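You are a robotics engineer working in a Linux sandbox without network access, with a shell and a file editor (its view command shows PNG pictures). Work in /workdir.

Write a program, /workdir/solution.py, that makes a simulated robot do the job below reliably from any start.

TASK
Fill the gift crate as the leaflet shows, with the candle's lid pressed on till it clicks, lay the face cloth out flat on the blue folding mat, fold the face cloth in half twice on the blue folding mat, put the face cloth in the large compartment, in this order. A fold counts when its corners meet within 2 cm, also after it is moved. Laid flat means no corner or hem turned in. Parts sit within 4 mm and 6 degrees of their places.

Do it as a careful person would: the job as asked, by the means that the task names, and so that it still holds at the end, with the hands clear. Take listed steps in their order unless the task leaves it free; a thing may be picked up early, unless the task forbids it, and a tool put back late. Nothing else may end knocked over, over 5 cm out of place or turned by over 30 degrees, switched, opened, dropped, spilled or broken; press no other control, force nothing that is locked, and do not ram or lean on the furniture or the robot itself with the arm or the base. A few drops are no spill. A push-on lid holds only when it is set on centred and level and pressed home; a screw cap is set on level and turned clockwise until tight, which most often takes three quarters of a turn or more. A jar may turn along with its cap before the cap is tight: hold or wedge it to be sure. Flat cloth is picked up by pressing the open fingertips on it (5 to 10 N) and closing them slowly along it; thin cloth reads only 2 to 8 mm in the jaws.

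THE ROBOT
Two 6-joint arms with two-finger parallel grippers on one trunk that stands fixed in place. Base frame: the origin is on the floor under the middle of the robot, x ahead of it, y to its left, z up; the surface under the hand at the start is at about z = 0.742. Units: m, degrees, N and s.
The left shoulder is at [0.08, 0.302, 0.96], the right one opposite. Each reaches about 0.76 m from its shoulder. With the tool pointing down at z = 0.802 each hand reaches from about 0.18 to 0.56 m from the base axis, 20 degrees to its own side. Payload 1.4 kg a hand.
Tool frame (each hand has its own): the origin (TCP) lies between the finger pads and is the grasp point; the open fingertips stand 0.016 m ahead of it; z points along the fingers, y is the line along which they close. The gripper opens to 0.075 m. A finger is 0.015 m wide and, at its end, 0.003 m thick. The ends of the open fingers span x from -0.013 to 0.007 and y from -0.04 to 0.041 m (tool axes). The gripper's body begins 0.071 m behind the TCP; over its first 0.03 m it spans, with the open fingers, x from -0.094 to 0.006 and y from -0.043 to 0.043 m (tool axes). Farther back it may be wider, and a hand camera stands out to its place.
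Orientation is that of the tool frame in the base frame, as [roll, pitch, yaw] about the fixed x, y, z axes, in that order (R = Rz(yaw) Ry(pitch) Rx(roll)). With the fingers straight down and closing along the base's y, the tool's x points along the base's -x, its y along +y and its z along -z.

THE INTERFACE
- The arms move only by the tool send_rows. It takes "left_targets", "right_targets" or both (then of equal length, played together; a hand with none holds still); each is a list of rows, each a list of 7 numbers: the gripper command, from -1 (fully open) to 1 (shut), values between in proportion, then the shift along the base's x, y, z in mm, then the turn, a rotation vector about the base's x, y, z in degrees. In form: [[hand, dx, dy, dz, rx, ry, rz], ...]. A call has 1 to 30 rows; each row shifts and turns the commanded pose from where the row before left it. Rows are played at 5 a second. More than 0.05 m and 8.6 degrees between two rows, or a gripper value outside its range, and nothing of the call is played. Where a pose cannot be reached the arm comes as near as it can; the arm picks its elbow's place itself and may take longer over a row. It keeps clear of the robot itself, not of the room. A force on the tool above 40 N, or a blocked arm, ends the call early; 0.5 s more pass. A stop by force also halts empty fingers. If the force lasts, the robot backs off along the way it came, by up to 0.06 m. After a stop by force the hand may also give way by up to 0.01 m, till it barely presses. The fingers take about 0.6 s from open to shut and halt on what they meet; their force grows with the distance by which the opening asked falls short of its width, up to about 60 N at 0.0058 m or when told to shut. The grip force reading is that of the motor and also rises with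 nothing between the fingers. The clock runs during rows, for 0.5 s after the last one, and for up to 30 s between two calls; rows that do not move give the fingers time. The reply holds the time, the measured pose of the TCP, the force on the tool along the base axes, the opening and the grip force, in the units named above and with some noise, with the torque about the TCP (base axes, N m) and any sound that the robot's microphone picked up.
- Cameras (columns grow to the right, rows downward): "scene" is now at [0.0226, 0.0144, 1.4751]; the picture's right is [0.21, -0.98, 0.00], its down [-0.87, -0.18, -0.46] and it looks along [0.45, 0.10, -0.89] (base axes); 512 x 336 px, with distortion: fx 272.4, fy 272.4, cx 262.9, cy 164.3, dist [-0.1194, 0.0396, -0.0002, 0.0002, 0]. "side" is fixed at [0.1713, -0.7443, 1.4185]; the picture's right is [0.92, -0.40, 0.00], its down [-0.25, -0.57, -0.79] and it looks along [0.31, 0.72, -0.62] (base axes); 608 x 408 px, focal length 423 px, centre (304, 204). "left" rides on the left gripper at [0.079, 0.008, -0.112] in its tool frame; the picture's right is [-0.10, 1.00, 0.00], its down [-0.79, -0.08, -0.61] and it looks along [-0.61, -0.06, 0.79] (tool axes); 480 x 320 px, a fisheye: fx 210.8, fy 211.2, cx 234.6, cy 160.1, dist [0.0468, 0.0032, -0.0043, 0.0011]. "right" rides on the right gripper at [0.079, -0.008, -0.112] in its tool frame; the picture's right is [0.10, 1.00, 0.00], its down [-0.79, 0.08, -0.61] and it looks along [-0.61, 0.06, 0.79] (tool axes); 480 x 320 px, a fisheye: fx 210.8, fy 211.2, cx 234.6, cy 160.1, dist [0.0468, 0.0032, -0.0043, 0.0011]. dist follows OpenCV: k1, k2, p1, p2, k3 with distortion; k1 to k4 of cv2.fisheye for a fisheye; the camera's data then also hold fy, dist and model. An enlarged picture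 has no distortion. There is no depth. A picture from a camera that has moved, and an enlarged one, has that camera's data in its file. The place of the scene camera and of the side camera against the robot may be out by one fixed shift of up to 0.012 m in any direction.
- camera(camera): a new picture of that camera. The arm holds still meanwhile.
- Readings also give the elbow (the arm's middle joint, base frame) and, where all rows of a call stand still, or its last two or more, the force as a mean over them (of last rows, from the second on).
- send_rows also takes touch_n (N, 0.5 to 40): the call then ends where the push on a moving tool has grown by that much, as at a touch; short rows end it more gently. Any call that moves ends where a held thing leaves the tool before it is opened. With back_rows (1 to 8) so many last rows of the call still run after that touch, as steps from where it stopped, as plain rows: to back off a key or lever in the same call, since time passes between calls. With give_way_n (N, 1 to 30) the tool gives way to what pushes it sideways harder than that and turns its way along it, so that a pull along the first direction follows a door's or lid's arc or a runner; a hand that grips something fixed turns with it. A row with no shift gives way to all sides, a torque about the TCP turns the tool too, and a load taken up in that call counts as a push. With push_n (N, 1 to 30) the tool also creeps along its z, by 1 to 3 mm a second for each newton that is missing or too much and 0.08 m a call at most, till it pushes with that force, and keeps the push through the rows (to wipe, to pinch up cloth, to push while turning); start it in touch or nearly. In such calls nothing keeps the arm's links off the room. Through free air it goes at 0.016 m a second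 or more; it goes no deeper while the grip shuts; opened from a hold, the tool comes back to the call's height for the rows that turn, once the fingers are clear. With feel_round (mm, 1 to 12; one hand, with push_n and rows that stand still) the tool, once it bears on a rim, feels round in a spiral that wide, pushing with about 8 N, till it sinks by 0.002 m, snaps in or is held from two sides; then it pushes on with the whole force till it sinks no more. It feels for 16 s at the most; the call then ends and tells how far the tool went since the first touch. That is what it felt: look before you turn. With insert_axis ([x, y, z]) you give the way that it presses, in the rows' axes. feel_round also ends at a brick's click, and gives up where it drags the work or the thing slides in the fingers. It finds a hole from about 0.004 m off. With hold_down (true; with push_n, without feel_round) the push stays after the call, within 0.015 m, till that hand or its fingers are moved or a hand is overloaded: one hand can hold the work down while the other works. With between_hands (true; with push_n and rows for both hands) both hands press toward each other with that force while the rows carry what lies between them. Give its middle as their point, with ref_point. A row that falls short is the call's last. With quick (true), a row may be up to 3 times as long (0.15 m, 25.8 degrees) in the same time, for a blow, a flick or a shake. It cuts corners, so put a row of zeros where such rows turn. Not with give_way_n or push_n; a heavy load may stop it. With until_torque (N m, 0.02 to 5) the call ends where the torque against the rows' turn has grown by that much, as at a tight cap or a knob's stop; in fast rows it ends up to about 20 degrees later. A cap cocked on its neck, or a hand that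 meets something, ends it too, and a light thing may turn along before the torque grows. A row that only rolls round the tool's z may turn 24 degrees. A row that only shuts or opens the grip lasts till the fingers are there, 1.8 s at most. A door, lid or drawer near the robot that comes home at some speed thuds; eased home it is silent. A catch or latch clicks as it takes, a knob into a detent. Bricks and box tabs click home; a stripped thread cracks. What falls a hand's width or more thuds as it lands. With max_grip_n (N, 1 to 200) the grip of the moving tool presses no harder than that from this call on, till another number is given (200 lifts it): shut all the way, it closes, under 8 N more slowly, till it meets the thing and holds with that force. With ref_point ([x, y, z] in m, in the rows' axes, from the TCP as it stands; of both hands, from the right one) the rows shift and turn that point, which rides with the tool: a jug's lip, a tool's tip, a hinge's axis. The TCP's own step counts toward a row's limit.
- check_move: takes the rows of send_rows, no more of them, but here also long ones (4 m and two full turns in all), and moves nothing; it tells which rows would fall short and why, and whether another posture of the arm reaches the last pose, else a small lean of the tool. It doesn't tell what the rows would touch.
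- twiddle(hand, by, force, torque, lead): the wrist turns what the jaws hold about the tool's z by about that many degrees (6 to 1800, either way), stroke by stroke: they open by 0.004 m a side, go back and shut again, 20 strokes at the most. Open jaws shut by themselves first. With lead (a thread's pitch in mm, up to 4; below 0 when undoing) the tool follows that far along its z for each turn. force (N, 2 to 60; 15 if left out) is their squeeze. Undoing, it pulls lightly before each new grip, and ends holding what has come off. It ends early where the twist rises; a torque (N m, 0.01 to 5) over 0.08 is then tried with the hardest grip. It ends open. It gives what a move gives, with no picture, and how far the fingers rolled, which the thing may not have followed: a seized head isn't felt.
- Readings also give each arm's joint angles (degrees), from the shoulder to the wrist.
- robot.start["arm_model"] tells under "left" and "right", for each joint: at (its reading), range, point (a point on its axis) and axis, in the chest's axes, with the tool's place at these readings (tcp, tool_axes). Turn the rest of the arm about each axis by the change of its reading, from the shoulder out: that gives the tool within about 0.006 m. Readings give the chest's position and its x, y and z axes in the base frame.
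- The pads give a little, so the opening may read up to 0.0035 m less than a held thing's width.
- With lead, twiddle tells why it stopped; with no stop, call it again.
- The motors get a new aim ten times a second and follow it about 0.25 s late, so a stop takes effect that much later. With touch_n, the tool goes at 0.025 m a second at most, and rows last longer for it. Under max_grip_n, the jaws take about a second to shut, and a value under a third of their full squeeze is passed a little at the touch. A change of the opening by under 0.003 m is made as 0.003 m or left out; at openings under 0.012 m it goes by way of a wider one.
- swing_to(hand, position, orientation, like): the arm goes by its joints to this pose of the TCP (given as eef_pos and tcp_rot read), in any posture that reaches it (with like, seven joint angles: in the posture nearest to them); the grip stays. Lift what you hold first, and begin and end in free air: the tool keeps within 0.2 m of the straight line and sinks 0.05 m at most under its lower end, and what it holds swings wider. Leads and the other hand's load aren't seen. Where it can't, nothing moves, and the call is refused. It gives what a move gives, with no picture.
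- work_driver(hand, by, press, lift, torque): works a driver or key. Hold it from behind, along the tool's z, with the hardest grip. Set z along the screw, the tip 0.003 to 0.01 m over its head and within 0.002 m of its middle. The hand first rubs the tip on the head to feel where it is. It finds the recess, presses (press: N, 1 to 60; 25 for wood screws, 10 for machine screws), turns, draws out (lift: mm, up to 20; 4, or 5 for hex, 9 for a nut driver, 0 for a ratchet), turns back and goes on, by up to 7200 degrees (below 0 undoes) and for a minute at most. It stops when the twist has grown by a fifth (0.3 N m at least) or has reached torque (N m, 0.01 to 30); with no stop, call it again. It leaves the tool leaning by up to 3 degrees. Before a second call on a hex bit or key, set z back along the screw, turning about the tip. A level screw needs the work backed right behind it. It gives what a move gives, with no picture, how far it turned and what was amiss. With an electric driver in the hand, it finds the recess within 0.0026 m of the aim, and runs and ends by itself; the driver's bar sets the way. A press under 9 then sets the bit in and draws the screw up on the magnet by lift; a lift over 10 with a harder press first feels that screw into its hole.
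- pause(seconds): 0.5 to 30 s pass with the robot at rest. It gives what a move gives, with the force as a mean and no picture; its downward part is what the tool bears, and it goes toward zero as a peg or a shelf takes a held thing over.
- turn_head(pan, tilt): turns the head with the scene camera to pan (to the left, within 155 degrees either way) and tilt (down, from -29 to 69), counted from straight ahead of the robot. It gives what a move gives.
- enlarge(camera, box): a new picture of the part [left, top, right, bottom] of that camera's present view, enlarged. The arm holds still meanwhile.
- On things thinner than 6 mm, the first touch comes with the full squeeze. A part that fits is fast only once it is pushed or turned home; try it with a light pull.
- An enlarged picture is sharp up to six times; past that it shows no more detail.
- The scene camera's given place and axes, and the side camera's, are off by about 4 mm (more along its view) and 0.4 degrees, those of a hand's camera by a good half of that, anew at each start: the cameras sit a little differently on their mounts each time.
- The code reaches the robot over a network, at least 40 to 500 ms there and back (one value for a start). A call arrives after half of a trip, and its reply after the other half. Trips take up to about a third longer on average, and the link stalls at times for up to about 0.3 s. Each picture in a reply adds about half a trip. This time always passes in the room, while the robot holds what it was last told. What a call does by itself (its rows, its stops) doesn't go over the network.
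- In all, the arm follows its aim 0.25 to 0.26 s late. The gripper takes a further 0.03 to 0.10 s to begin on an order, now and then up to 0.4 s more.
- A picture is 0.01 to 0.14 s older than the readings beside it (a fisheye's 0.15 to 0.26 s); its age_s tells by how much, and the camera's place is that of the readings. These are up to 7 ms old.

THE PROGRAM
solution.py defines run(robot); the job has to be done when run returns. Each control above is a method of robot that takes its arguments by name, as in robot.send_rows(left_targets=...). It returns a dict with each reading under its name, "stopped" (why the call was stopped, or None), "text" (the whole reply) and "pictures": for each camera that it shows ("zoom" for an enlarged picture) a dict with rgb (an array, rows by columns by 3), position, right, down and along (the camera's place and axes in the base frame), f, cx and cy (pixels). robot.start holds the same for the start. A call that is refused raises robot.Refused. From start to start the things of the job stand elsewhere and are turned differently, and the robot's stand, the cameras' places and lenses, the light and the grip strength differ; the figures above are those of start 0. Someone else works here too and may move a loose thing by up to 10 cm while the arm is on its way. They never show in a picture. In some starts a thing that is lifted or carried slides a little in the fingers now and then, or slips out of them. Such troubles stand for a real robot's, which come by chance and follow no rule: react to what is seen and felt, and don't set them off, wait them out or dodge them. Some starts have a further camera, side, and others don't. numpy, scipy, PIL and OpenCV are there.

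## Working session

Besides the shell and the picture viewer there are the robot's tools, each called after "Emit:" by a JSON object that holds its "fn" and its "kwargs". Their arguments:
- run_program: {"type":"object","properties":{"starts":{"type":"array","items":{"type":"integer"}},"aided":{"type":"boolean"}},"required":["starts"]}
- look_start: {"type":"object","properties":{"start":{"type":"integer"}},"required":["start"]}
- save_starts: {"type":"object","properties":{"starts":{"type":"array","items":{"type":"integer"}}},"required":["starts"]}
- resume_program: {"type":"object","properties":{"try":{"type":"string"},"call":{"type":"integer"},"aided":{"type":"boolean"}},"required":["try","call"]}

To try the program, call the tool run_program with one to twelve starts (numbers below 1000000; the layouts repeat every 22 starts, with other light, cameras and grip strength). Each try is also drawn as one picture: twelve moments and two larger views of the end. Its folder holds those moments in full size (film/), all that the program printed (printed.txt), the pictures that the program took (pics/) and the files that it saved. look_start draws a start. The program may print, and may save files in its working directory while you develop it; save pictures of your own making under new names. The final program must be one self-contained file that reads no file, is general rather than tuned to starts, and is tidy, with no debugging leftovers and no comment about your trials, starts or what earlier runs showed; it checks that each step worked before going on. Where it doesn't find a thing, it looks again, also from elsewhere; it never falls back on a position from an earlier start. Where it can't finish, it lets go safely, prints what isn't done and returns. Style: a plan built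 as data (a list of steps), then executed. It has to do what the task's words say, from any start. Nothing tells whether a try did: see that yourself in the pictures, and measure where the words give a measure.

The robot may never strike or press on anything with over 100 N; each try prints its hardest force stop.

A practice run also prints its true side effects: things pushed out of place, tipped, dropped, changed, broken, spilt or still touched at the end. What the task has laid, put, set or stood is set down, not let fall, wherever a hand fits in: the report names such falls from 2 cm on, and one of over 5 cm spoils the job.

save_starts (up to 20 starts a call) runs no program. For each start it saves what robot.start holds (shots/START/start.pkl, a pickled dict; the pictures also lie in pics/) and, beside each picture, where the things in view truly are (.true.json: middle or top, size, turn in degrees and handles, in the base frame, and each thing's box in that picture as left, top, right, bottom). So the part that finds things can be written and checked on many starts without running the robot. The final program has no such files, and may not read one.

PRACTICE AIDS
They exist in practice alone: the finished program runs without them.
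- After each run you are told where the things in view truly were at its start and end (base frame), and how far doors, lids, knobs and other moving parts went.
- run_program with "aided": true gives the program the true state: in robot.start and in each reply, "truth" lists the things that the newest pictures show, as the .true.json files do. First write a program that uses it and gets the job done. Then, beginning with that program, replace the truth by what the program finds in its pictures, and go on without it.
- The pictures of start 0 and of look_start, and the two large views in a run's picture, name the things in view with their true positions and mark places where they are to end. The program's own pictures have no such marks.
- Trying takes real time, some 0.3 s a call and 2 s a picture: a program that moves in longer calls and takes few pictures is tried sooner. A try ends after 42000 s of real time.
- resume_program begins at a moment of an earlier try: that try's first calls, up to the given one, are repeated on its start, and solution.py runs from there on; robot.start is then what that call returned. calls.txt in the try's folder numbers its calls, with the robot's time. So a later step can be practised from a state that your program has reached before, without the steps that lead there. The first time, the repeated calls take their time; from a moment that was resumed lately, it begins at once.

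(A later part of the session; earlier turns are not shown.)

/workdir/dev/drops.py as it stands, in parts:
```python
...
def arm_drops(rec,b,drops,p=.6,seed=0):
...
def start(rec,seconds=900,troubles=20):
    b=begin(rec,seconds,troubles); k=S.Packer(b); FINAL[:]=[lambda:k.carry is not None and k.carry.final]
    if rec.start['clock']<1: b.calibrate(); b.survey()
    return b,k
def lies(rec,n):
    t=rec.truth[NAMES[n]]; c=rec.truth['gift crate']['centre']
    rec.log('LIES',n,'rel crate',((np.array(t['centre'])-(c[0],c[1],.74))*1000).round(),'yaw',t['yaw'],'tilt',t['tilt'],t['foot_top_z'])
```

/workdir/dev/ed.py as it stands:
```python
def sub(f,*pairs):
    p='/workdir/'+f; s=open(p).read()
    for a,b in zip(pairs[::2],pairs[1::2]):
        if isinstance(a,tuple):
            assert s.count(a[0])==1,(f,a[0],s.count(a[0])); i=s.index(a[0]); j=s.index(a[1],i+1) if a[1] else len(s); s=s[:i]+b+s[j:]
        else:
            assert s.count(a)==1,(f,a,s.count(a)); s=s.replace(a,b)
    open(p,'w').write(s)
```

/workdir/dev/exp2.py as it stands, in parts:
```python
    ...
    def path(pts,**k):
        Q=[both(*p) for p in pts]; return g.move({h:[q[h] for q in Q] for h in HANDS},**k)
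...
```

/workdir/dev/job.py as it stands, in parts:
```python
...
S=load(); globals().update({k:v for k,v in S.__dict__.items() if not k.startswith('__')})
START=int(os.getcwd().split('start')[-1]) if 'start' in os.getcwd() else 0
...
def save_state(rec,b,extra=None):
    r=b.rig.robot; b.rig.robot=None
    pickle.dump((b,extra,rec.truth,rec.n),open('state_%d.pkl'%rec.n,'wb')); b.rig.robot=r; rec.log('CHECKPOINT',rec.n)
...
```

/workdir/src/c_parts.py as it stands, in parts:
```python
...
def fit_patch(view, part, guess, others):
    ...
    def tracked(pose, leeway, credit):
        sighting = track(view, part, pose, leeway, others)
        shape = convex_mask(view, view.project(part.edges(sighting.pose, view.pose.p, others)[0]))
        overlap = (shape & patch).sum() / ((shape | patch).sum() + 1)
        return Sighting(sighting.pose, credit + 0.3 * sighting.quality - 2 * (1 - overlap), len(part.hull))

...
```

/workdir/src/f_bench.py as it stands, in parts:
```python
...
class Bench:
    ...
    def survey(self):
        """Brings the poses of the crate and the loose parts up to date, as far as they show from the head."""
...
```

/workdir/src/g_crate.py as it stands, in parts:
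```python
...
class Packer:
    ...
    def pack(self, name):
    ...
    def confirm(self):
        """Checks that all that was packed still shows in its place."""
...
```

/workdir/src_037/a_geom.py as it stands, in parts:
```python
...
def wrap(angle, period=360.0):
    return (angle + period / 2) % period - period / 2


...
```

```bash
cd /workdir && cp -r src src_038 && python3 - <<'E'
import sys; sys.path.insert(0,'dev')
from ed import sub
sub('src/c_parts.py',"credit + 0.3 * sighting.quality - 2 * (1 - overlap), len(part.hull))","credit + 0.3 * sighting.quality - 2 * (1 - overlap), 2 * len(part.hull))")
E
cat > dev/x.py <<'E'
from drops import *
SETS=[{'insert':1,'bath salts':1,'lotion':1},{'lip balm':1,'candle':1,'bath salts':1},{'insert':1,'shower gel':1,'candle':1,'lid':1}]
@trial
def run(rec):
    b,k=start(rec,900,14); arm_drops(rec,b,dict(SETS[START%3]),.6)
    rec.wrap(S.Packer,'advance',pre=lambda k,p:(lies(rec,p.name),save_state(rec,b)))
    rec.wrap(S.Packer,'free_hands',pre=lambda k:save_state(rec,b))
    for n in('divider','insert'): k.pack(n)
    b.survey()
    for n in S.GIFTS+('lid',): k.pack(n)
    k.confirm()
E
cat dev/stub.py; cat solution.py | head -5; cat dev/clothlog.py | head -40; cat dev/slips.py
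```

```text
import sys; sys.path.insert(0,'/workdir/dev')
from x import run
import sys; sys.path.insert(0,'/workdir/dev')
from x import run
from job import *
def log_cloth(rec,b,peek=True):
    w=rec.wrap; log=rec.log; mm=lambda v:(np.asarray(v)*1000).round().astype(int).tolist(); of=open('outlines.pkl','wb')
    def say(tag):
        t=rec.truth['face cloth']; log(' CLOTH',tag,mm(np.array(t['own_corners'])-rec.truth['blue folding mat']['top']),'top',round(1000*(t['top_z']-.742)),'open',t['lies_open'])
    def looked(o,f,layers=1):
        o=f.outline; say('look'); q=o.quad(); pickle.dump((rec.n,o.points,b.rig.gains['scene'],(b.rig.head_seat.p,b.rig.head_seat.R),(b.mat.p,b.mat.R)),of); of.flush()
        log('  quad',[mm(b.mat.local(q[k].point)[:2]) for k in(('near','left'),('near','right'),('far','right'),('far','left'))],'area %.2f'%o.openness,'corners',[(*mm(b.mat.local(c.point)[:2]),round(float(c.flaw),1)) for c in o.corners if c.flaw<3.5])
    w(S.Folder,'look',post=looked)
    def desc(s):
        def att(T):
            y=T.R[:,1]*np.sign(s.poses[0].R[:,1]@-s.nip.inward); return '%d/%d/%d'%(bearing(y),np.degrees(np.arcsin(y[2])),np.degrees(np.arctan2(-T.R[2,0],-T.R[2,2])))
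        return '%s %.1f %s %s > %s %s'%(s.arm.hand[0],s.cost,mm(b.mat.local(s.nip.anchor)[:2]),att(s.poses[0]),mm(b.mat.local(s.poses[-1](TIP))),att(s.poses[-1])) if s.cost<np.inf else s.arm.hand[0]+' NO@%d'%(len(s.poses)-1)
    w(S.Folder,'perform',pre=lambda f,ss,**k:log('PERFORM',' | '.join(map(desc,ss))))
    w(S.Outline,'shift_in',post=lambda r,*a:log('  shift',None if r is None else mm(r[:2])))
    def hands(tag,pic):
        def f(*a,**k):
            ss=[x for x in a if isinstance(x,(tuple,list))][-1]
            log('  '+tag,' | '.join('%s o %.1f F %s tip %s'%(s.arm.hand[0],s.arm.opening*1000,s.arm.force.round(),mm(b.mat.local(s.arm.pose(TIP)))) for s in ss))
            if pic and peek:
                for s in ss: b.rig.look(s.arm.hand,s.arm.pose(TIP),pic)
                say(tag)
        return f
    w(S.Folder,'pinch',post=hands('pinched',.06)); w(S.Folder,'carry',post=hands('carried',.08))
    w(S.Folder,'line_up',post=hands('lined',.09)); w(S.Folder,'let_go',post=hands('released',.1))
    return say
from rig import *
import re
from instr import NAMES
for d in sorted(glob.glob('/workdir/runs/0[1-9]*_start*')):
    if not os.path.exists(d+'/log.txt') or d.split('/')[-1]<(sys.argv[1] if len(sys.argv)>1 else '012'): continue
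    L=open(d+'/log.txt').read()
    if 'left the tool' not in L: continue
    cur=None; ev=[]; picks=0
    for l in L.split('\n'):
        m=re.match(r'\[(\d+) (\d+)s\] +(\S+) ?(.*)',l)
        if not m: continue
        if m[3]=='PACK': cur=m[4]
        if m[3] in('SPREAD','PERFORM'): cur='cloth'
        if m[3] in('PICK','PERFORM'): picks+=1
        if m[3]=='!' and 'left the tool' in l: ev.append([int(m[1]),cur,picks,re.search(r'row (\d+)',l)[1],None,None])
    if os.path.exists(d+'/calls.pkl'):
      f=open(d+'/calls.pkl','rb'); crate=None
      while True:
        try: n,k,r=pickle.load(f)
        except Exception: break
        T={t['name']:t for t in r.get('truth',[])}; crate=np.array(T['gift crate']['centre']) if 'gift crate' in T else crate
        for e in ev:
            if r['n']==e[0]: h='left' if 'left hand' in r['stopped'] else 'right'; e[4]=h[0]+'%d'%(1000*(r[h+'_eef_pos'][2]-.74))
            if r['n']>e[0]+1 and e[5] is None and NAMES.get(e[1]) in T and r['pictures']: t=T[NAMES[e[1]]]; e[5]='%s t%d'%(((np.array(t['centre'])-[*crate[:2],.74])*1000).round().astype(int).tolist(),t['tilt'])
    print(d.split('/')[-1].replace('start',''),picks,'picks:','; '.join('%s #%d row %s %s > %s'%tuple(e[1:]) for e in ev))
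```

Emit:
{"fn": "run_program", "kwargs": {"starts": [496,497,498,499,500,501,502,503,504,505,506,507], "aided": true}}

```text
start 496: the program ran to its end; ended at 669 s after 417 calls; force stops 0; side effects: none; picture: runs/039_start496/film.png
truly, at the start (base frame, m): crate divider middle [0.447, -0.521, 0.771], turned -8.0 degrees; cork insert middle [0.686, -0.339, 0.753], turned 105.0 degrees; shower gel bottle middle [0.441, 0.378, 0.781], turned -121.0 degrees; lotion bottle middle [0.64, 0.155, 0.781], turned -164.0 degrees; lip balm stick middle [0.505, 0.224, 0.774], turned 20.0 degrees; bath salts jar middle [0.554, 0.254, 0.771], turned -170.0 degrees; travel candle middle [0.624, 0.378, 0.762], turned -57.0 degrees; candle lid middle [0.585, 0.179, 0.746], turned -90.0 degrees; face cloth middle [0.379, 0.256, 0.761], its own corners [[0.405, 0.329, 0.745], [0.327, 0.268, 0.743], [0.358, 0.115, 0.745], [0.478, 0.307, 0.745]], 33% lying open; blue folding mat top [0.43, -0.035, 0.742], turned -90.0 degrees; large compartment top [0.395, -0.33, 0.745], turned -90.0 degrees; gift crate middle [0.43, -0.33, 0.763], turned -90.0 degrees
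truly, at the end (base frame, m): crate divider middle [0.496, -0.329, 0.772], turned -90.0 degrees; cork insert middle [0.536, -0.329, 0.759], turned -90.0 degrees; shower gel bottle middle [0.536, -0.255, 0.799], turned 149.0 degrees; lotion bottle middle [0.536, -0.29, 0.799], turned 48.0 degrees; lip balm stick middle [0.536, -0.32, 0.792], turned -86.0 degrees; bath salts jar middle [0.537, -0.353, 0.789], turned 23.0 degrees; travel candle middle [0.537, -0.397, 0.78], turned -124.0 degrees; candle lid middle [0.537, -0.397, 0.801], turned 119.0 degrees; face cloth middle [0.379, 0.256, 0.761], its own corners [[0.405, 0.329, 0.745], [0.327, 0.268, 0.743], [0.358, 0.115, 0.745], [0.478, 0.307, 0.745]], 33% lying open; blue folding mat top [0.43, -0.035, 0.742], turned -90.0 degrees; large compartment top [0.396, -0.33, 0.745], turned -90.0 degrees; divider holder middle [0.447, -0.522, 0.748], turned -7.0 degrees; gift crate middle [0.431, -0.33, 0.763], turned -90.0 degrees; yellow ribbon spool middle [0.336, 0.895, 0.77], turned -90.0 degrees

start 497: the program ran to its end; ended at 835 s after 570 calls; force stops 0; side effects: none; picture: runs/039_start497/film.png
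truly, at the start (base frame, m): crate divider middle [0.524, -0.565, 0.771], turned -5.0 degrees; cork insert middle [0.786, -0.465, 0.753], turned -167.0 degrees; shower gel bottle middle [0.522, 0.387, 0.781], turned -131.0 degrees; lotion bottle middle [0.713, 0.278, 0.781], turned 52.0 degrees; lip balm stick middle [0.703, 0.21, 0.774], turned 68.0 degrees; bath salts jar middle [0.656, 0.131, 0.771], turned -142.0 degrees; travel candle middle [0.592, 0.277, 0.762], turned -68.0 degrees; candle lid middle [0.719, -0.077, 0.746], turned -7.0 degrees; face cloth middle [0.48, 0.156, 0.761], its own corners [[0.507, 0.229, 0.747], [0.427, 0.169, 0.743], [0.452, 0.016, 0.745], [0.577, 0.206, 0.747]], 34% lying open; blue folding mat top [0.53, -0.085, 0.742], turned -90.0 degrees; large compartment top [0.495, -0.38, 0.745], turned -90.0 degrees; gift crate middle [0.53, -0.38, 0.763], turned -90.0 degrees; divider holder middle [0.524, -0.565, 0.748], turned -5.0 degrees
truly, at the end (base frame, m): crate divider middle [0.555, -0.382, 0.772], turned 90.0 degrees; cork insert middle [0.686, -0.36, 0.781], turned 176.0 degrees; shower gel bottle middle [0.522, 0.387, 0.781], turned -131.0 degrees; lotion bottle middle [0.713, 0.278, 0.781], turned 52.0 degrees; lip balm stick middle [0.703, 0.21, 0.774], turned 68.0 degrees; bath salts jar middle [0.656, 0.131, 0.771], turned -142.0 degrees; travel candle middle [0.592, 0.277, 0.762], turned -68.0 degrees; candle lid middle [0.719, -0.077, 0.746], turned -7.0 degrees; face cloth middle [0.48, 0.156, 0.761], its own corners [[0.507, 0.229, 0.747], [0.427, 0.169, 0.743], [0.452, 0.016, 0.745], [0.577, 0.206, 0.747]], 34% lying open; blue folding mat top [0.53, -0.085, 0.742], turned -90.0 degrees; large compartment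 top [0.454, -0.382, 0.745], turned -90.0 degrees; gift crate middle [0.489, -0.382, 0.763], turned -90.0 degrees; divider holder middle [0.524, -0.566, 0.748], turned -4.0 degrees; yellow ribbon spool middle [0.436, 0.845, 0.77], turned -90.0 degrees

start 498: the program ran to its end; ended at 718 s after 620 calls; force stops 0; side effects: none; picture: runs/039_start498/film.png
truly, at the start (base frame, m): crate divider middle [0.392, -0.524, 0.771], turned 2.0 degrees; cork insert middle [0.672, -0.359, 0.753], turned -127.0 degrees; shower gel bottle middle [0.507, 0.294, 0.781], turned 132.0 degrees; lotion bottle middle [0.398, 0.392, 0.781], turned 53.0 degrees; lip balm stick middle [0.633, 0.007, 0.774], turned 132.0 degrees; bath salts jar middle [0.485, 0.393, 0.771], turned 82.0 degrees; travel candle middle [0.631, 0.369, 0.762], turned -114.0 degrees; candle lid middle [0.639, 0.213, 0.746], turned 31.0 degrees; face cloth middle [0.338, 0.249, 0.76], its own corners [[0.361, 0.32, 0.743], [0.282, 0.263, 0.743], [0.314, 0.106, 0.745], [0.436, 0.311, 0.744]], 36% lying open; blue folding mat top [0.43, -0.035, 0.742], turned -90.0 degrees; large compartment top [0.395, -0.33, 0.745], turned -90.0 degrees; gift crate middle [0.43, -0.33, 0.763], turned -90.0 degrees
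truly, at the end (base frame, m): crate divider middle [0.495, -0.33, 0.772], turned -90.0 degrees; cork insert middle [0.495, -0.149, 0.779], turned -65.0 degrees; shower gel bottle middle [0.507, 0.294, 0.781], turned 132.0 degrees; lotion bottle middle [0.398, 0.392, 0.781], turned 53.0 degrees; lip balm stick middle [0.633, 0.007, 0.774], turned 132.0 degrees; bath salts jar middle [0.485, 0.393, 0.771], turned 82.0 degrees; travel candle middle [0.631, 0.369, 0.762], turned -114.0 degrees; candle lid middle [0.639, 0.213, 0.746], turned 31.0 degrees; face cloth middle [0.338, 0.249, 0.76], its own corners [[0.361, 0.32, 0.743], [0.282, 0.263, 0.743], [0.314, 0.106, 0.745], [0.436, 0.311, 0.744]], 36% lying open; blue folding mat top [0.43, -0.035, 0.742], turned -90.0 degrees; large compartment top [0.395, -0.33, 0.745], turned -90.0 degrees; divider holder middle [0.392, -0.523, 0.748], turned 3.0 degrees; gift crate middle [0.43, -0.33, 0.763], turned -90.0 degrees; yellow ribbon spool middle [0.336, 0.895, 0.77], turned -90.0 degrees; purple ribbon spool middle [0.388, 0.895, 0.77], turned -90.0 degrees

start 499: the program ran to its end; ended at 526 s after 361 calls; force stops 0; side effects: none; picture: runs/039_start499/film.png
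truly, at the start (base frame, m): crate divider middle [0.37, -0.395, 0.771], turned 25.0 degrees; cork insert middle [0.616, -0.265, 0.753], turned -85.0 degrees; shower gel bottle middle [0.654, 0.181, 0.781], turned 132.0 degrees; lotion bottle middle [0.712, 0.244, 0.781], turned 22.0 degrees; lip balm stick middle [0.694, 0.373, 0.774], turned -142.0 degrees; bath salts jar middle [0.471, 0.449, 0.771], turned -6.0 degrees; travel candle middle [0.496, 0.292, 0.762], turned 90.0 degrees; candle lid middle [0.591, 0.34, 0.746], turned -40.0 degrees; face cloth middle [0.313, 0.328, 0.762], its own corners [[0.33, 0.402, 0.743], [0.26, 0.329, 0.743], [0.316, 0.188, 0.745], [0.394, 0.396, 0.746]], 33% lying open; blue folding mat top [0.43, 0.065, 0.742], turned -90.0 degrees; large compartment top [0.395, -0.23, 0.745], turned -90.0 degrees; gift crate middle [0.43, -0.23, 0.763], turned -90.0 degrees; divider holder middle [0.37, -0.395, 0.748], turned 25.0 degrees
truly, at the end (base frame, m): crate divider middle [0.497, -0.235, 0.772], turned 89.0 degrees; cork insert middle [0.536, -0.234, 0.759], turned -90.0 degrees; shower gel bottle middle [0.537, -0.16, 0.799], turned 53.0 degrees; lotion bottle middle [0.537, -0.195, 0.799], turned -39.0 degrees; lip balm stick middle [0.537, -0.225, 0.792], turned 131.0 degrees; bath salts jar middle [0.537, -0.258, 0.789], turned 176.0 degrees; travel candle middle [0.537, -0.301, 0.78], turned -82.0 degrees; candle lid middle [0.537, -0.301, 0.801], turned -84.0 degrees; face cloth middle [0.313, 0.328, 0.762], its own corners [[0.33, 0.402, 0.743], [0.26, 0.329, 0.743], [0.316, 0.188, 0.745], [0.394, 0.396, 0.746]], 33% lying open; blue folding mat top [0.43, 0.065, 0.742], turned -90.0 degrees; large compartment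 top [0.397, -0.233, 0.745], turned -91.0 degrees; divider holder middle [0.371, -0.398, 0.748], turned 25.0 degrees; gift crate middle [0.432, -0.234, 0.763], turned -91.0 degrees

start 500: the program ran to its end; ended at 875 s after 555 calls; force stops 0; side effects: none; picture: runs/039_start500/film.png
truly, at the start (base frame, m): crate divider middle [0.441, -0.536, 0.771], turned 16.0 degrees; cork insert middle [0.72, -0.48, 0.753], turned 91.0 degrees; shower gel bottle middle [0.628, 0.219, 0.781], turned 54.0 degrees; lotion bottle middle [0.685, 0.044, 0.781], turned 51.0 degrees; lip balm stick middle [0.568, 0.139, 0.774], turned 83.0 degrees; bath salts jar middle [0.55, 0.219, 0.771], turned 166.0 degrees; travel candle middle [0.668, 0.104, 0.762], turned -144.0 degrees; candle lid middle [0.722, 0.223, 0.746], turned 1.0 degrees; face cloth middle [0.352, 0.164, 0.761], its own corners [[0.389, 0.231, 0.747], [0.3, 0.182, 0.743], [0.311, 0.024, 0.744], [0.451, 0.208, 0.744]], 33% lying open; blue folding mat top [0.48, -0.085, 0.742], turned -90.0 degrees; large compartment top [0.445, -0.38, 0.745], turned -90.0 degrees; gift crate middle [0.48, -0.38, 0.763], turned -90.0 degrees; divider holder middle [0.441, -0.536, 0.748], turned 16.0 degrees
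truly, at the end (base frame, m): crate divider middle [0.521, -0.379, 0.772], turned -89.0 degrees; cork insert middle [0.558, -0.381, 0.77], turned -89.0 degrees; shower gel bottle middle [0.628, 0.219, 0.781], turned 54.0 degrees; lotion bottle middle [0.48, -0.035, 0.756], turned -90.0 degrees; lip balm stick middle [0.577, -0.372, 0.798], turned -38.0 degrees; bath salts jar middle [0.55, 0.219, 0.771], turned 166.0 degrees; travel candle middle [0.668, 0.104, 0.762], turned -144.0 degrees; candle lid middle [0.722, 0.223, 0.746], turned 1.0 degrees; face cloth middle [0.352, 0.164, 0.761], its own corners [[0.389, 0.231, 0.747], [0.3, 0.182, 0.743], [0.311, 0.024, 0.744], [0.451, 0.208, 0.744]], 33% lying open; blue folding mat top [0.48, -0.085, 0.742], turned -90.0 degrees; large compartment top [0.421, -0.382, 0.745], turned -89.0 degrees; gift crate middle [0.456, -0.381, 0.763], turned -89.0 degrees; leaflet middle [0.82, -0.093, 0.873], turned -89.0 degrees; yellow ribbon spool middle [0.386, 0.845, 0.77], turned -90.0 degrees; purple ribbon spool middle [0.438, 0.845, 0.77], turned -90.0 degrees; red ribbon spool middle [0.49, 0.845, 0.77], turned -90.0 degrees

start 501: the program ran to its end; ended at 595 s after 530 calls; force stops 0; side effects: none; picture: runs/039_start501/film.png
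truly, at the start (base frame, m): crate divider middle [0.352, -0.366, 0.771], turned -34.0 degrees; cork insert middle [0.623, -0.171, 0.753], turned -92.0 degrees; shower gel bottle middle [0.673, 0.47, 0.781], turned 6.0 degrees; lotion bottle middle [0.625, 0.446, 0.781], turned 174.0 degrees; lip balm stick middle [0.634, 0.047, 0.774], turned -66.0 degrees; bath salts jar middle [0.495, 0.51, 0.771], turned -9.0 degrees; travel candle middle [0.492, 0.364, 0.762], turned -140.0 degrees; candle lid middle [0.612, 0.351, 0.746], turned 76.0 degrees; face cloth middle [0.325, 0.433, 0.762], its own corners [[0.366, 0.499, 0.748], [0.275, 0.455, 0.743], [0.275, 0.3, 0.743], [0.417, 0.466, 0.746]], 33% lying open; blue folding mat top [0.43, 0.115, 0.742], turned -90.0 degrees; large compartment top [0.395, -0.18, 0.745], turned -90.0 degrees; divider holder middle [0.352, -0.366, 0.748], turned -34.0 degrees; gift crate middle [0.43, -0.18, 0.763], turned -90.0 degrees
truly, at the end (base frame, m): crate divider middle [0.496, -0.183, 0.772], turned 90.0 degrees; cork insert middle [0.53, -0.183, 0.779], turned -93.0 degrees; shower gel bottle middle [0.673, 0.47, 0.781], turned 6.0 degrees; lotion bottle middle [0.625, 0.446, 0.781], turned 174.0 degrees; lip balm stick middle [0.634, 0.047, 0.774], turned -66.0 degrees; bath salts jar middle [0.495, 0.51, 0.771], turned -9.0 degrees; travel candle middle [0.492, 0.364, 0.762], turned -140.0 degrees; candle lid middle [0.612, 0.351, 0.746], turned 76.0 degrees; face cloth middle [0.325, 0.433, 0.762], its own corners [[0.366, 0.499, 0.748], [0.275, 0.455, 0.743], [0.275, 0.3, 0.743], [0.417, 0.466, 0.746]], 33% lying open; blue folding mat top [0.43, 0.115, 0.742], turned -90.0 degrees; large compartment top [0.396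, -0.182, 0.745], turned -90.0 degrees; divider holder middle [0.352, -0.366, 0.748], turned -35.0 degrees; gift crate middle [0.431, -0.182, 0.763], turned -90.0 degrees

start 502: the program ran to its end; ended at 493 s after 337 calls; force stops 0; side effects: none; picture: runs/039_start502/film.png
truly, at the start (base frame, m): crate divider middle [0.381, -0.426, 0.771], turned 18.0 degrees; cork insert middle [0.617, -0.228, 0.753], turned -86.0 degrees; shower gel bottle middle [0.676, 0.306, 0.781], turned 138.0 degrees; lotion bottle middle [0.706, 0.385, 0.781], turned 106.0 degrees; lip balm stick middle [0.473, 0.322, 0.774], turned -75.0 degrees; bath salts jar middle [0.518, 0.416, 0.771], turned 121.0 degrees; travel candle middle [0.625, 0.124, 0.762], turned 118.0 degrees; candle lid middle [0.608, 0.432, 0.746], turned -34.0 degrees; face cloth middle [0.32, 0.368, 0.762], its own corners [[0.359, 0.428, 0.743], [0.27, 0.386, 0.743], [0.28, 0.232, 0.745], [0.42, 0.409, 0.744]], 33% lying open; blue folding mat top [0.43, 0.065, 0.742], turned -90.0 degrees; large compartment top [0.395, -0.23, 0.745], turned -90.0 degrees; gift crate middle [0.43, -0.23, 0.763], turned -90.0 degrees
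truly, at the end (base frame, m): crate divider middle [0.495, -0.231, 0.772], turned 90.0 degrees; cork insert middle [0.535, -0.231, 0.759], turned -90.0 degrees; shower gel bottle middle [0.536, -0.157, 0.799], turned 57.0 degrees; lotion bottle middle [0.536, -0.192, 0.799], turned 36.0 degrees; lip balm stick middle [0.536, -0.223, 0.792], turned -132.0 degrees; bath salts jar middle [0.536, -0.255, 0.789], turned 176.0 degrees; travel candle middle [0.536, -0.299, 0.78], turned 162.0 degrees; candle lid middle [0.536, -0.299, 0.801], turned -65.0 degrees; face cloth middle [0.32, 0.368, 0.762], its own corners [[0.359, 0.428, 0.743], [0.27, 0.386, 0.743], [0.28, 0.232, 0.745], [0.42, 0.409, 0.744]], 33% lying open; blue folding mat top [0.43, 0.065, 0.742], turned -90.0 degrees; large compartment top [0.395, -0.23, 0.745], turned -90.0 degrees; divider holder middle [0.381, -0.426, 0.748], turned 18.0 degrees; gift crate middle [0.43, -0.23, 0.763], turned -90.0 degrees

start 503: the program ran to its end; ended at 643 s after 444 calls; force stops 0; side effects: none; picture: runs/039_start503/film.png
truly, at the start (base frame, m): crate divider middle [0.456, -0.486, 0.771], turned -16.0 degrees; cork insert middle [0.679, -0.195, 0.753], turned 92.0 degrees; shower gel bottle middle [0.435, 0.373, 0.781], turned 166.0 degrees; lotion bottle middle [0.525, 0.217, 0.781], turned -53.0 degrees; lip balm stick middle [0.693, 0.071, 0.774], turned 62.0 degrees; bath salts jar middle [0.588, 0.201, 0.771], turned 71.0 degrees; travel candle middle [0.684, 0.227, 0.762], turned 90.0 degrees; candle lid middle [0.783, 0.232, 0.746], turned 122.0 degrees; face cloth middle [0.372, 0.24, 0.761], its own corners [[0.408, 0.311, 0.743], [0.322, 0.257, 0.743],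 [0.328, 0.104, 0.745], [0.475, 0.279, 0.745]], 34% lying open; blue folding mat top [0.48, -0.035, 0.742], turned -90.0 degrees; large compartment top [0.445, -0.33, 0.745], turned -90.0 degrees; gift crate middle [0.48, -0.33, 0.763], turned -90.0 degrees
truly, at the end (base frame, m): crate divider middle [0.545, -0.329, 0.772], turned -90.0 degrees; cork insert middle [0.585, -0.329, 0.759], turned -90.0 degrees; shower gel bottle middle [0.586, -0.255, 0.799], turned 10.0 degrees; lotion bottle middle [0.586, -0.29, 0.799], turned -133.0 degrees; lip balm stick middle [0.586, -0.321, 0.792], turned -8.0 degrees; bath salts jar middle [0.586, -0.355, 0.789], turned -8.0 degrees; travel candle middle [0.586, -0.397, 0.78], turned 20.0 degrees; candle lid middle [0.586, -0.397, 0.801], turned 78.0 degrees; face cloth middle [0.372, 0.24, 0.761], its own corners [[0.408, 0.311, 0.743], [0.322, 0.257, 0.743], [0.328, 0.104, 0.745], [0.475, 0.279, 0.745]], 34% lying open; blue folding mat top [0.48, -0.035, 0.742], turned -90.0 degrees; large compartment top [0.445, -0.33, 0.745], turned -90.0 degrees; divider holder middle [0.456, -0.486, 0.748], turned -15.0 degrees; gift crate middle [0.48, -0.33, 0.763], turned -90.0 degrees

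start 504: the program ran to its end; ended at 596 s after 502 calls; force stops 0; side effects: none; picture: runs/039_start504/film.png
truly, at the start (base frame, m): crate divider middle [0.392, -0.374, 0.771], turned -21.0 degrees; cork insert middle [0.617, -0.142, 0.753], turned -93.0 degrees; shower gel bottle middle [0.521, 0.357, 0.781], turned -173.0 degrees; lotion bottle middle [0.573, 0.482, 0.781], turned 116.0 degrees; lip balm stick middle [0.754, 0.431, 0.774], turned 150.0 degrees; bath salts jar middle [0.48, 0.448, 0.771], turned 104.0 degrees; travel candle middle [0.619, 0.313, 0.762], turned 176.0 degrees; candle lid middle [0.606, 0.416, 0.746], turned -136.0 degrees; face cloth middle [0.343, 0.455, 0.762], its own corners [[0.386, 0.506, 0.743], [0.294, 0.478, 0.743], [0.286, 0.324, 0.743], [0.449, 0.489, 0.744]], 33% lying open; blue folding mat top [0.43, 0.115, 0.742], turned -90.0 degrees; large compartment top [0.395, -0.18, 0.745], turned -90.0 degrees; gift crate middle [0.43, -0.18, 0.763], turned -90.0 degrees; divider holder middle [0.392, -0.374, 0.748], turned -21.0 degrees
truly, at the end (base frame, m): crate divider middle [0.495, -0.181, 0.772], turned 90.0 degrees; cork insert middle [0.53, -0.18, 0.79], turned -89.0 degrees; shower gel bottle middle [0.521, 0.357, 0.781], turned -173.0 degrees; lotion bottle middle [0.573, 0.482, 0.781], turned 116.0 degrees; lip balm stick middle [0.754, 0.431, 0.774], turned 150.0 degrees; bath salts jar middle [0.48, 0.448, 0.771], turned 104.0 degrees; travel candle middle [0.619, 0.313, 0.762], turned 176.0 degrees; candle lid middle [0.606, 0.416, 0.746], turned -136.0 degrees; face cloth middle [0.343, 0.455, 0.762], its own corners [[0.386, 0.506, 0.743], [0.294, 0.478, 0.743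], [0.286, 0.324, 0.743], [0.449, 0.489, 0.744]], 33% lying open; blue folding mat top [0.43, 0.115, 0.742], turned -90.0 degrees; large compartment top [0.395, -0.18, 0.745], turned -90.0 degrees; divider holder middle [0.392, -0.373, 0.748], turned -21.0 degrees; gift crate middle [0.43, -0.18, 0.763], turned -90.0 degrees

start 505: the program ran to its end; ended at 602 s after 368 calls; force stops 0; side effects: none; picture: runs/039_start505/film.png
truly, at the start (base frame, m): crate divider middle [0.474, -0.491, 0.771], turned -22.0 degrees; cork insert middle [0.755, -0.397, 0.753], turned -78.0 degrees; shower gel bottle middle [0.549, 0.341, 0.781], turned 152.0 degrees; lotion bottle middle [0.511, 0.183, 0.781], turned 102.0 degrees; lip balm stick middle [0.535, 0.277, 0.774], turned 120.0 degrees; bath salts jar middle [0.662, -0.02, 0.772], turned 156.0 degrees; travel candle middle [0.612, 0.417, 0.762], turned -137.0 degrees; candle lid middle [0.625, 0.207, 0.746], turned -61.0 degrees; face cloth middle [0.368, 0.223, 0.762], its own corners [[0.378, 0.301, 0.748], [0.313, 0.224, 0.743], [0.368, 0.081, 0.745], [0.445, 0.296, 0.744]], 33% lying open; blue folding mat top [0.48, -0.035, 0.742], turned -90.0 degrees; large compartment top [0.445, -0.33, 0.745], turned -90.0 degrees; gift crate middle [0.48, -0.33, 0.763], turned -90.0 degrees; divider holder middle [0.474, -0.491, 0.748], turned -22.0 degrees
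truly, at the end (base frame, m): crate divider middle [0.545, -0.328, 0.772], turned -90.0 degrees; cork insert middle [0.585, -0.328, 0.759], turned -90.0 degrees; shower gel bottle middle [0.586, -0.254, 0.799], turned 73.0 degrees; lotion bottle middle [0.586, -0.29, 0.799], turned 34.0 degrees; lip balm stick middle [0.586, -0.32, 0.792], turned 40.0 degrees; bath salts jar middle [0.586, -0.353, 0.789], turned 98.0 degrees; travel candle middle [0.586, -0.396, 0.78], turned 54.0 degrees; candle lid middle [0.586, -0.396, 0.801], turned -72.0 degrees; face cloth middle [0.368, 0.223, 0.762], its own corners [[0.378, 0.301, 0.749], [0.313, 0.224, 0.743], [0.368, 0.081, 0.745], [0.445, 0.296, 0.744]], 33% lying open; blue folding mat top [0.48, -0.035, 0.742], turned -90.0 degrees; large compartment top [0.445, -0.329, 0.745], turned -90.0 degrees; divider holder middle [0.474, -0.491, 0.748], turned -22.0 degrees; gift crate middle [0.48, -0.329, 0.763], turned -90.0 degrees

start 506: the program ran to its end; ended at 240 s after 197 calls; force stops 0; side effects: none; picture: runs/039_start506/film.png
truly, at the start (base frame, m): crate divider middle [0.47, -0.42, 0.771], turned -6.0 degrees; cork insert middle [0.565, -0.241, 0.753], turned -93.0 degrees; shower gel bottle middle [0.505, 0.464, 0.781], turned 76.0 degrees; lotion bottle middle [0.594, 0.139, 0.781], turned 96.0 degrees; lip balm stick middle [0.532, 0.416, 0.774], turned -127.0 degrees; bath salts jar middle [0.447, 0.369, 0.771], turned -123.0 degrees; travel candle middle [0.525, 0.34, 0.762], turned -117.0 degrees; candle lid middle [0.573, 0.076, 0.746], turned -23.0 degrees; face cloth middle [0.268, 0.43, 0.761], its own corners [[0.309, 0.496, 0.746], [0.219, 0.451, 0.743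], [0.213, 0.299, 0.743], [0.375, 0.462, 0.745]], 34% lying open; blue folding mat top [0.38, 0.065, 0.742], turned -90.0 degrees; large compartment top [0.345, -0.23, 0.745], turned -90.0 degrees; gift crate middle [0.38, -0.23, 0.763], turned -90.0 degrees
truly, at the end (base frame, m):

start 507: the program ran to its end; ended at 471 s after 301 calls; force stops 0; side effects: none; picture: runs/039_start507/film.png
truly, at the start (base frame, m): crate divider middle [0.518, -0.563, 0.771], turned -19.0 degrees; cork insert middle [0.735, -0.475, 0.753], turned -21.0 degrees; shower gel bottle middle [0.674, 0.194, 0.781], turned 164.0 degrees; lotion bottle middle [0.609, 0.199, 0.781], turned 159.0 degrees; lip balm stick middle [0.59, 0.278, 0.774], turned 96.0 degrees; bath salts jar middle [0.764, 0.165, 0.771], turned 20.0 degrees; travel candle middle [0.686, -0.052, 0.762], turned -70.0 degrees; candle lid middle [0.553, 0.367, 0.746], turned -74.0 degrees; face cloth middle [0.386, 0.28, 0.762], its own corners [[0.428, 0.344, 0.748], [0.336, 0.302, 0.743], [0.338, 0.146, 0.743], [0.487, 0.314, 0.745]], 33% lying open; blue folding mat top [0.48, -0.085, 0.742], turned -90.0 degrees; large compartment top [0.445, -0.38, 0.745], turned -90.0 degrees; gift crate middle [0.48, -0.38, 0.763], turned -90.0 degrees
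truly, at the end (base frame, m): crate divider middle [0.546, -0.379, 0.772], turned -90.0 degrees; cork insert middle [0.586, -0.379, 0.759], turned -90.0 degrees; shower gel bottle middle [0.586, -0.306, 0.799], turned 84.0 degrees; lotion bottle middle [0.586, -0.34, 0.799], turned 147.0 degrees; lip balm stick middle [0.586, -0.37, 0.792], turned 6.0 degrees; bath salts jar middle [0.586, -0.404, 0.789], turned -67.0 degrees; travel candle middle [0.587, -0.448, 0.78], turned -99.0 degrees; candle lid middle [0.587, -0.448, 0.801], turned 146.0 degrees; face cloth middle [0.386, 0.28, 0.762], its own corners [[0.428, 0.344, 0.748], [0.336, 0.302, 0.743], [0.338, 0.146, 0.743], [0.487, 0.314, 0.745]], 33% lying open; blue folding mat top [0.48, -0.085, 0.742], turned -90.0 degrees; large compartment top [0.446, -0.38, 0.745], turned -90.0 degrees; gift crate middle [0.481, -0.38, 0.763], turned -90.0 degrees; divider holder middle [0.519, -0.563, 0.748], turned -19.0 degrees; purple ribbon spool middle [0.438, 0.845, 0.77], turned -90.0 degrees; red ribbon spool middle [0.49, 0.845, 0.77], turned -90.0 degrees
```

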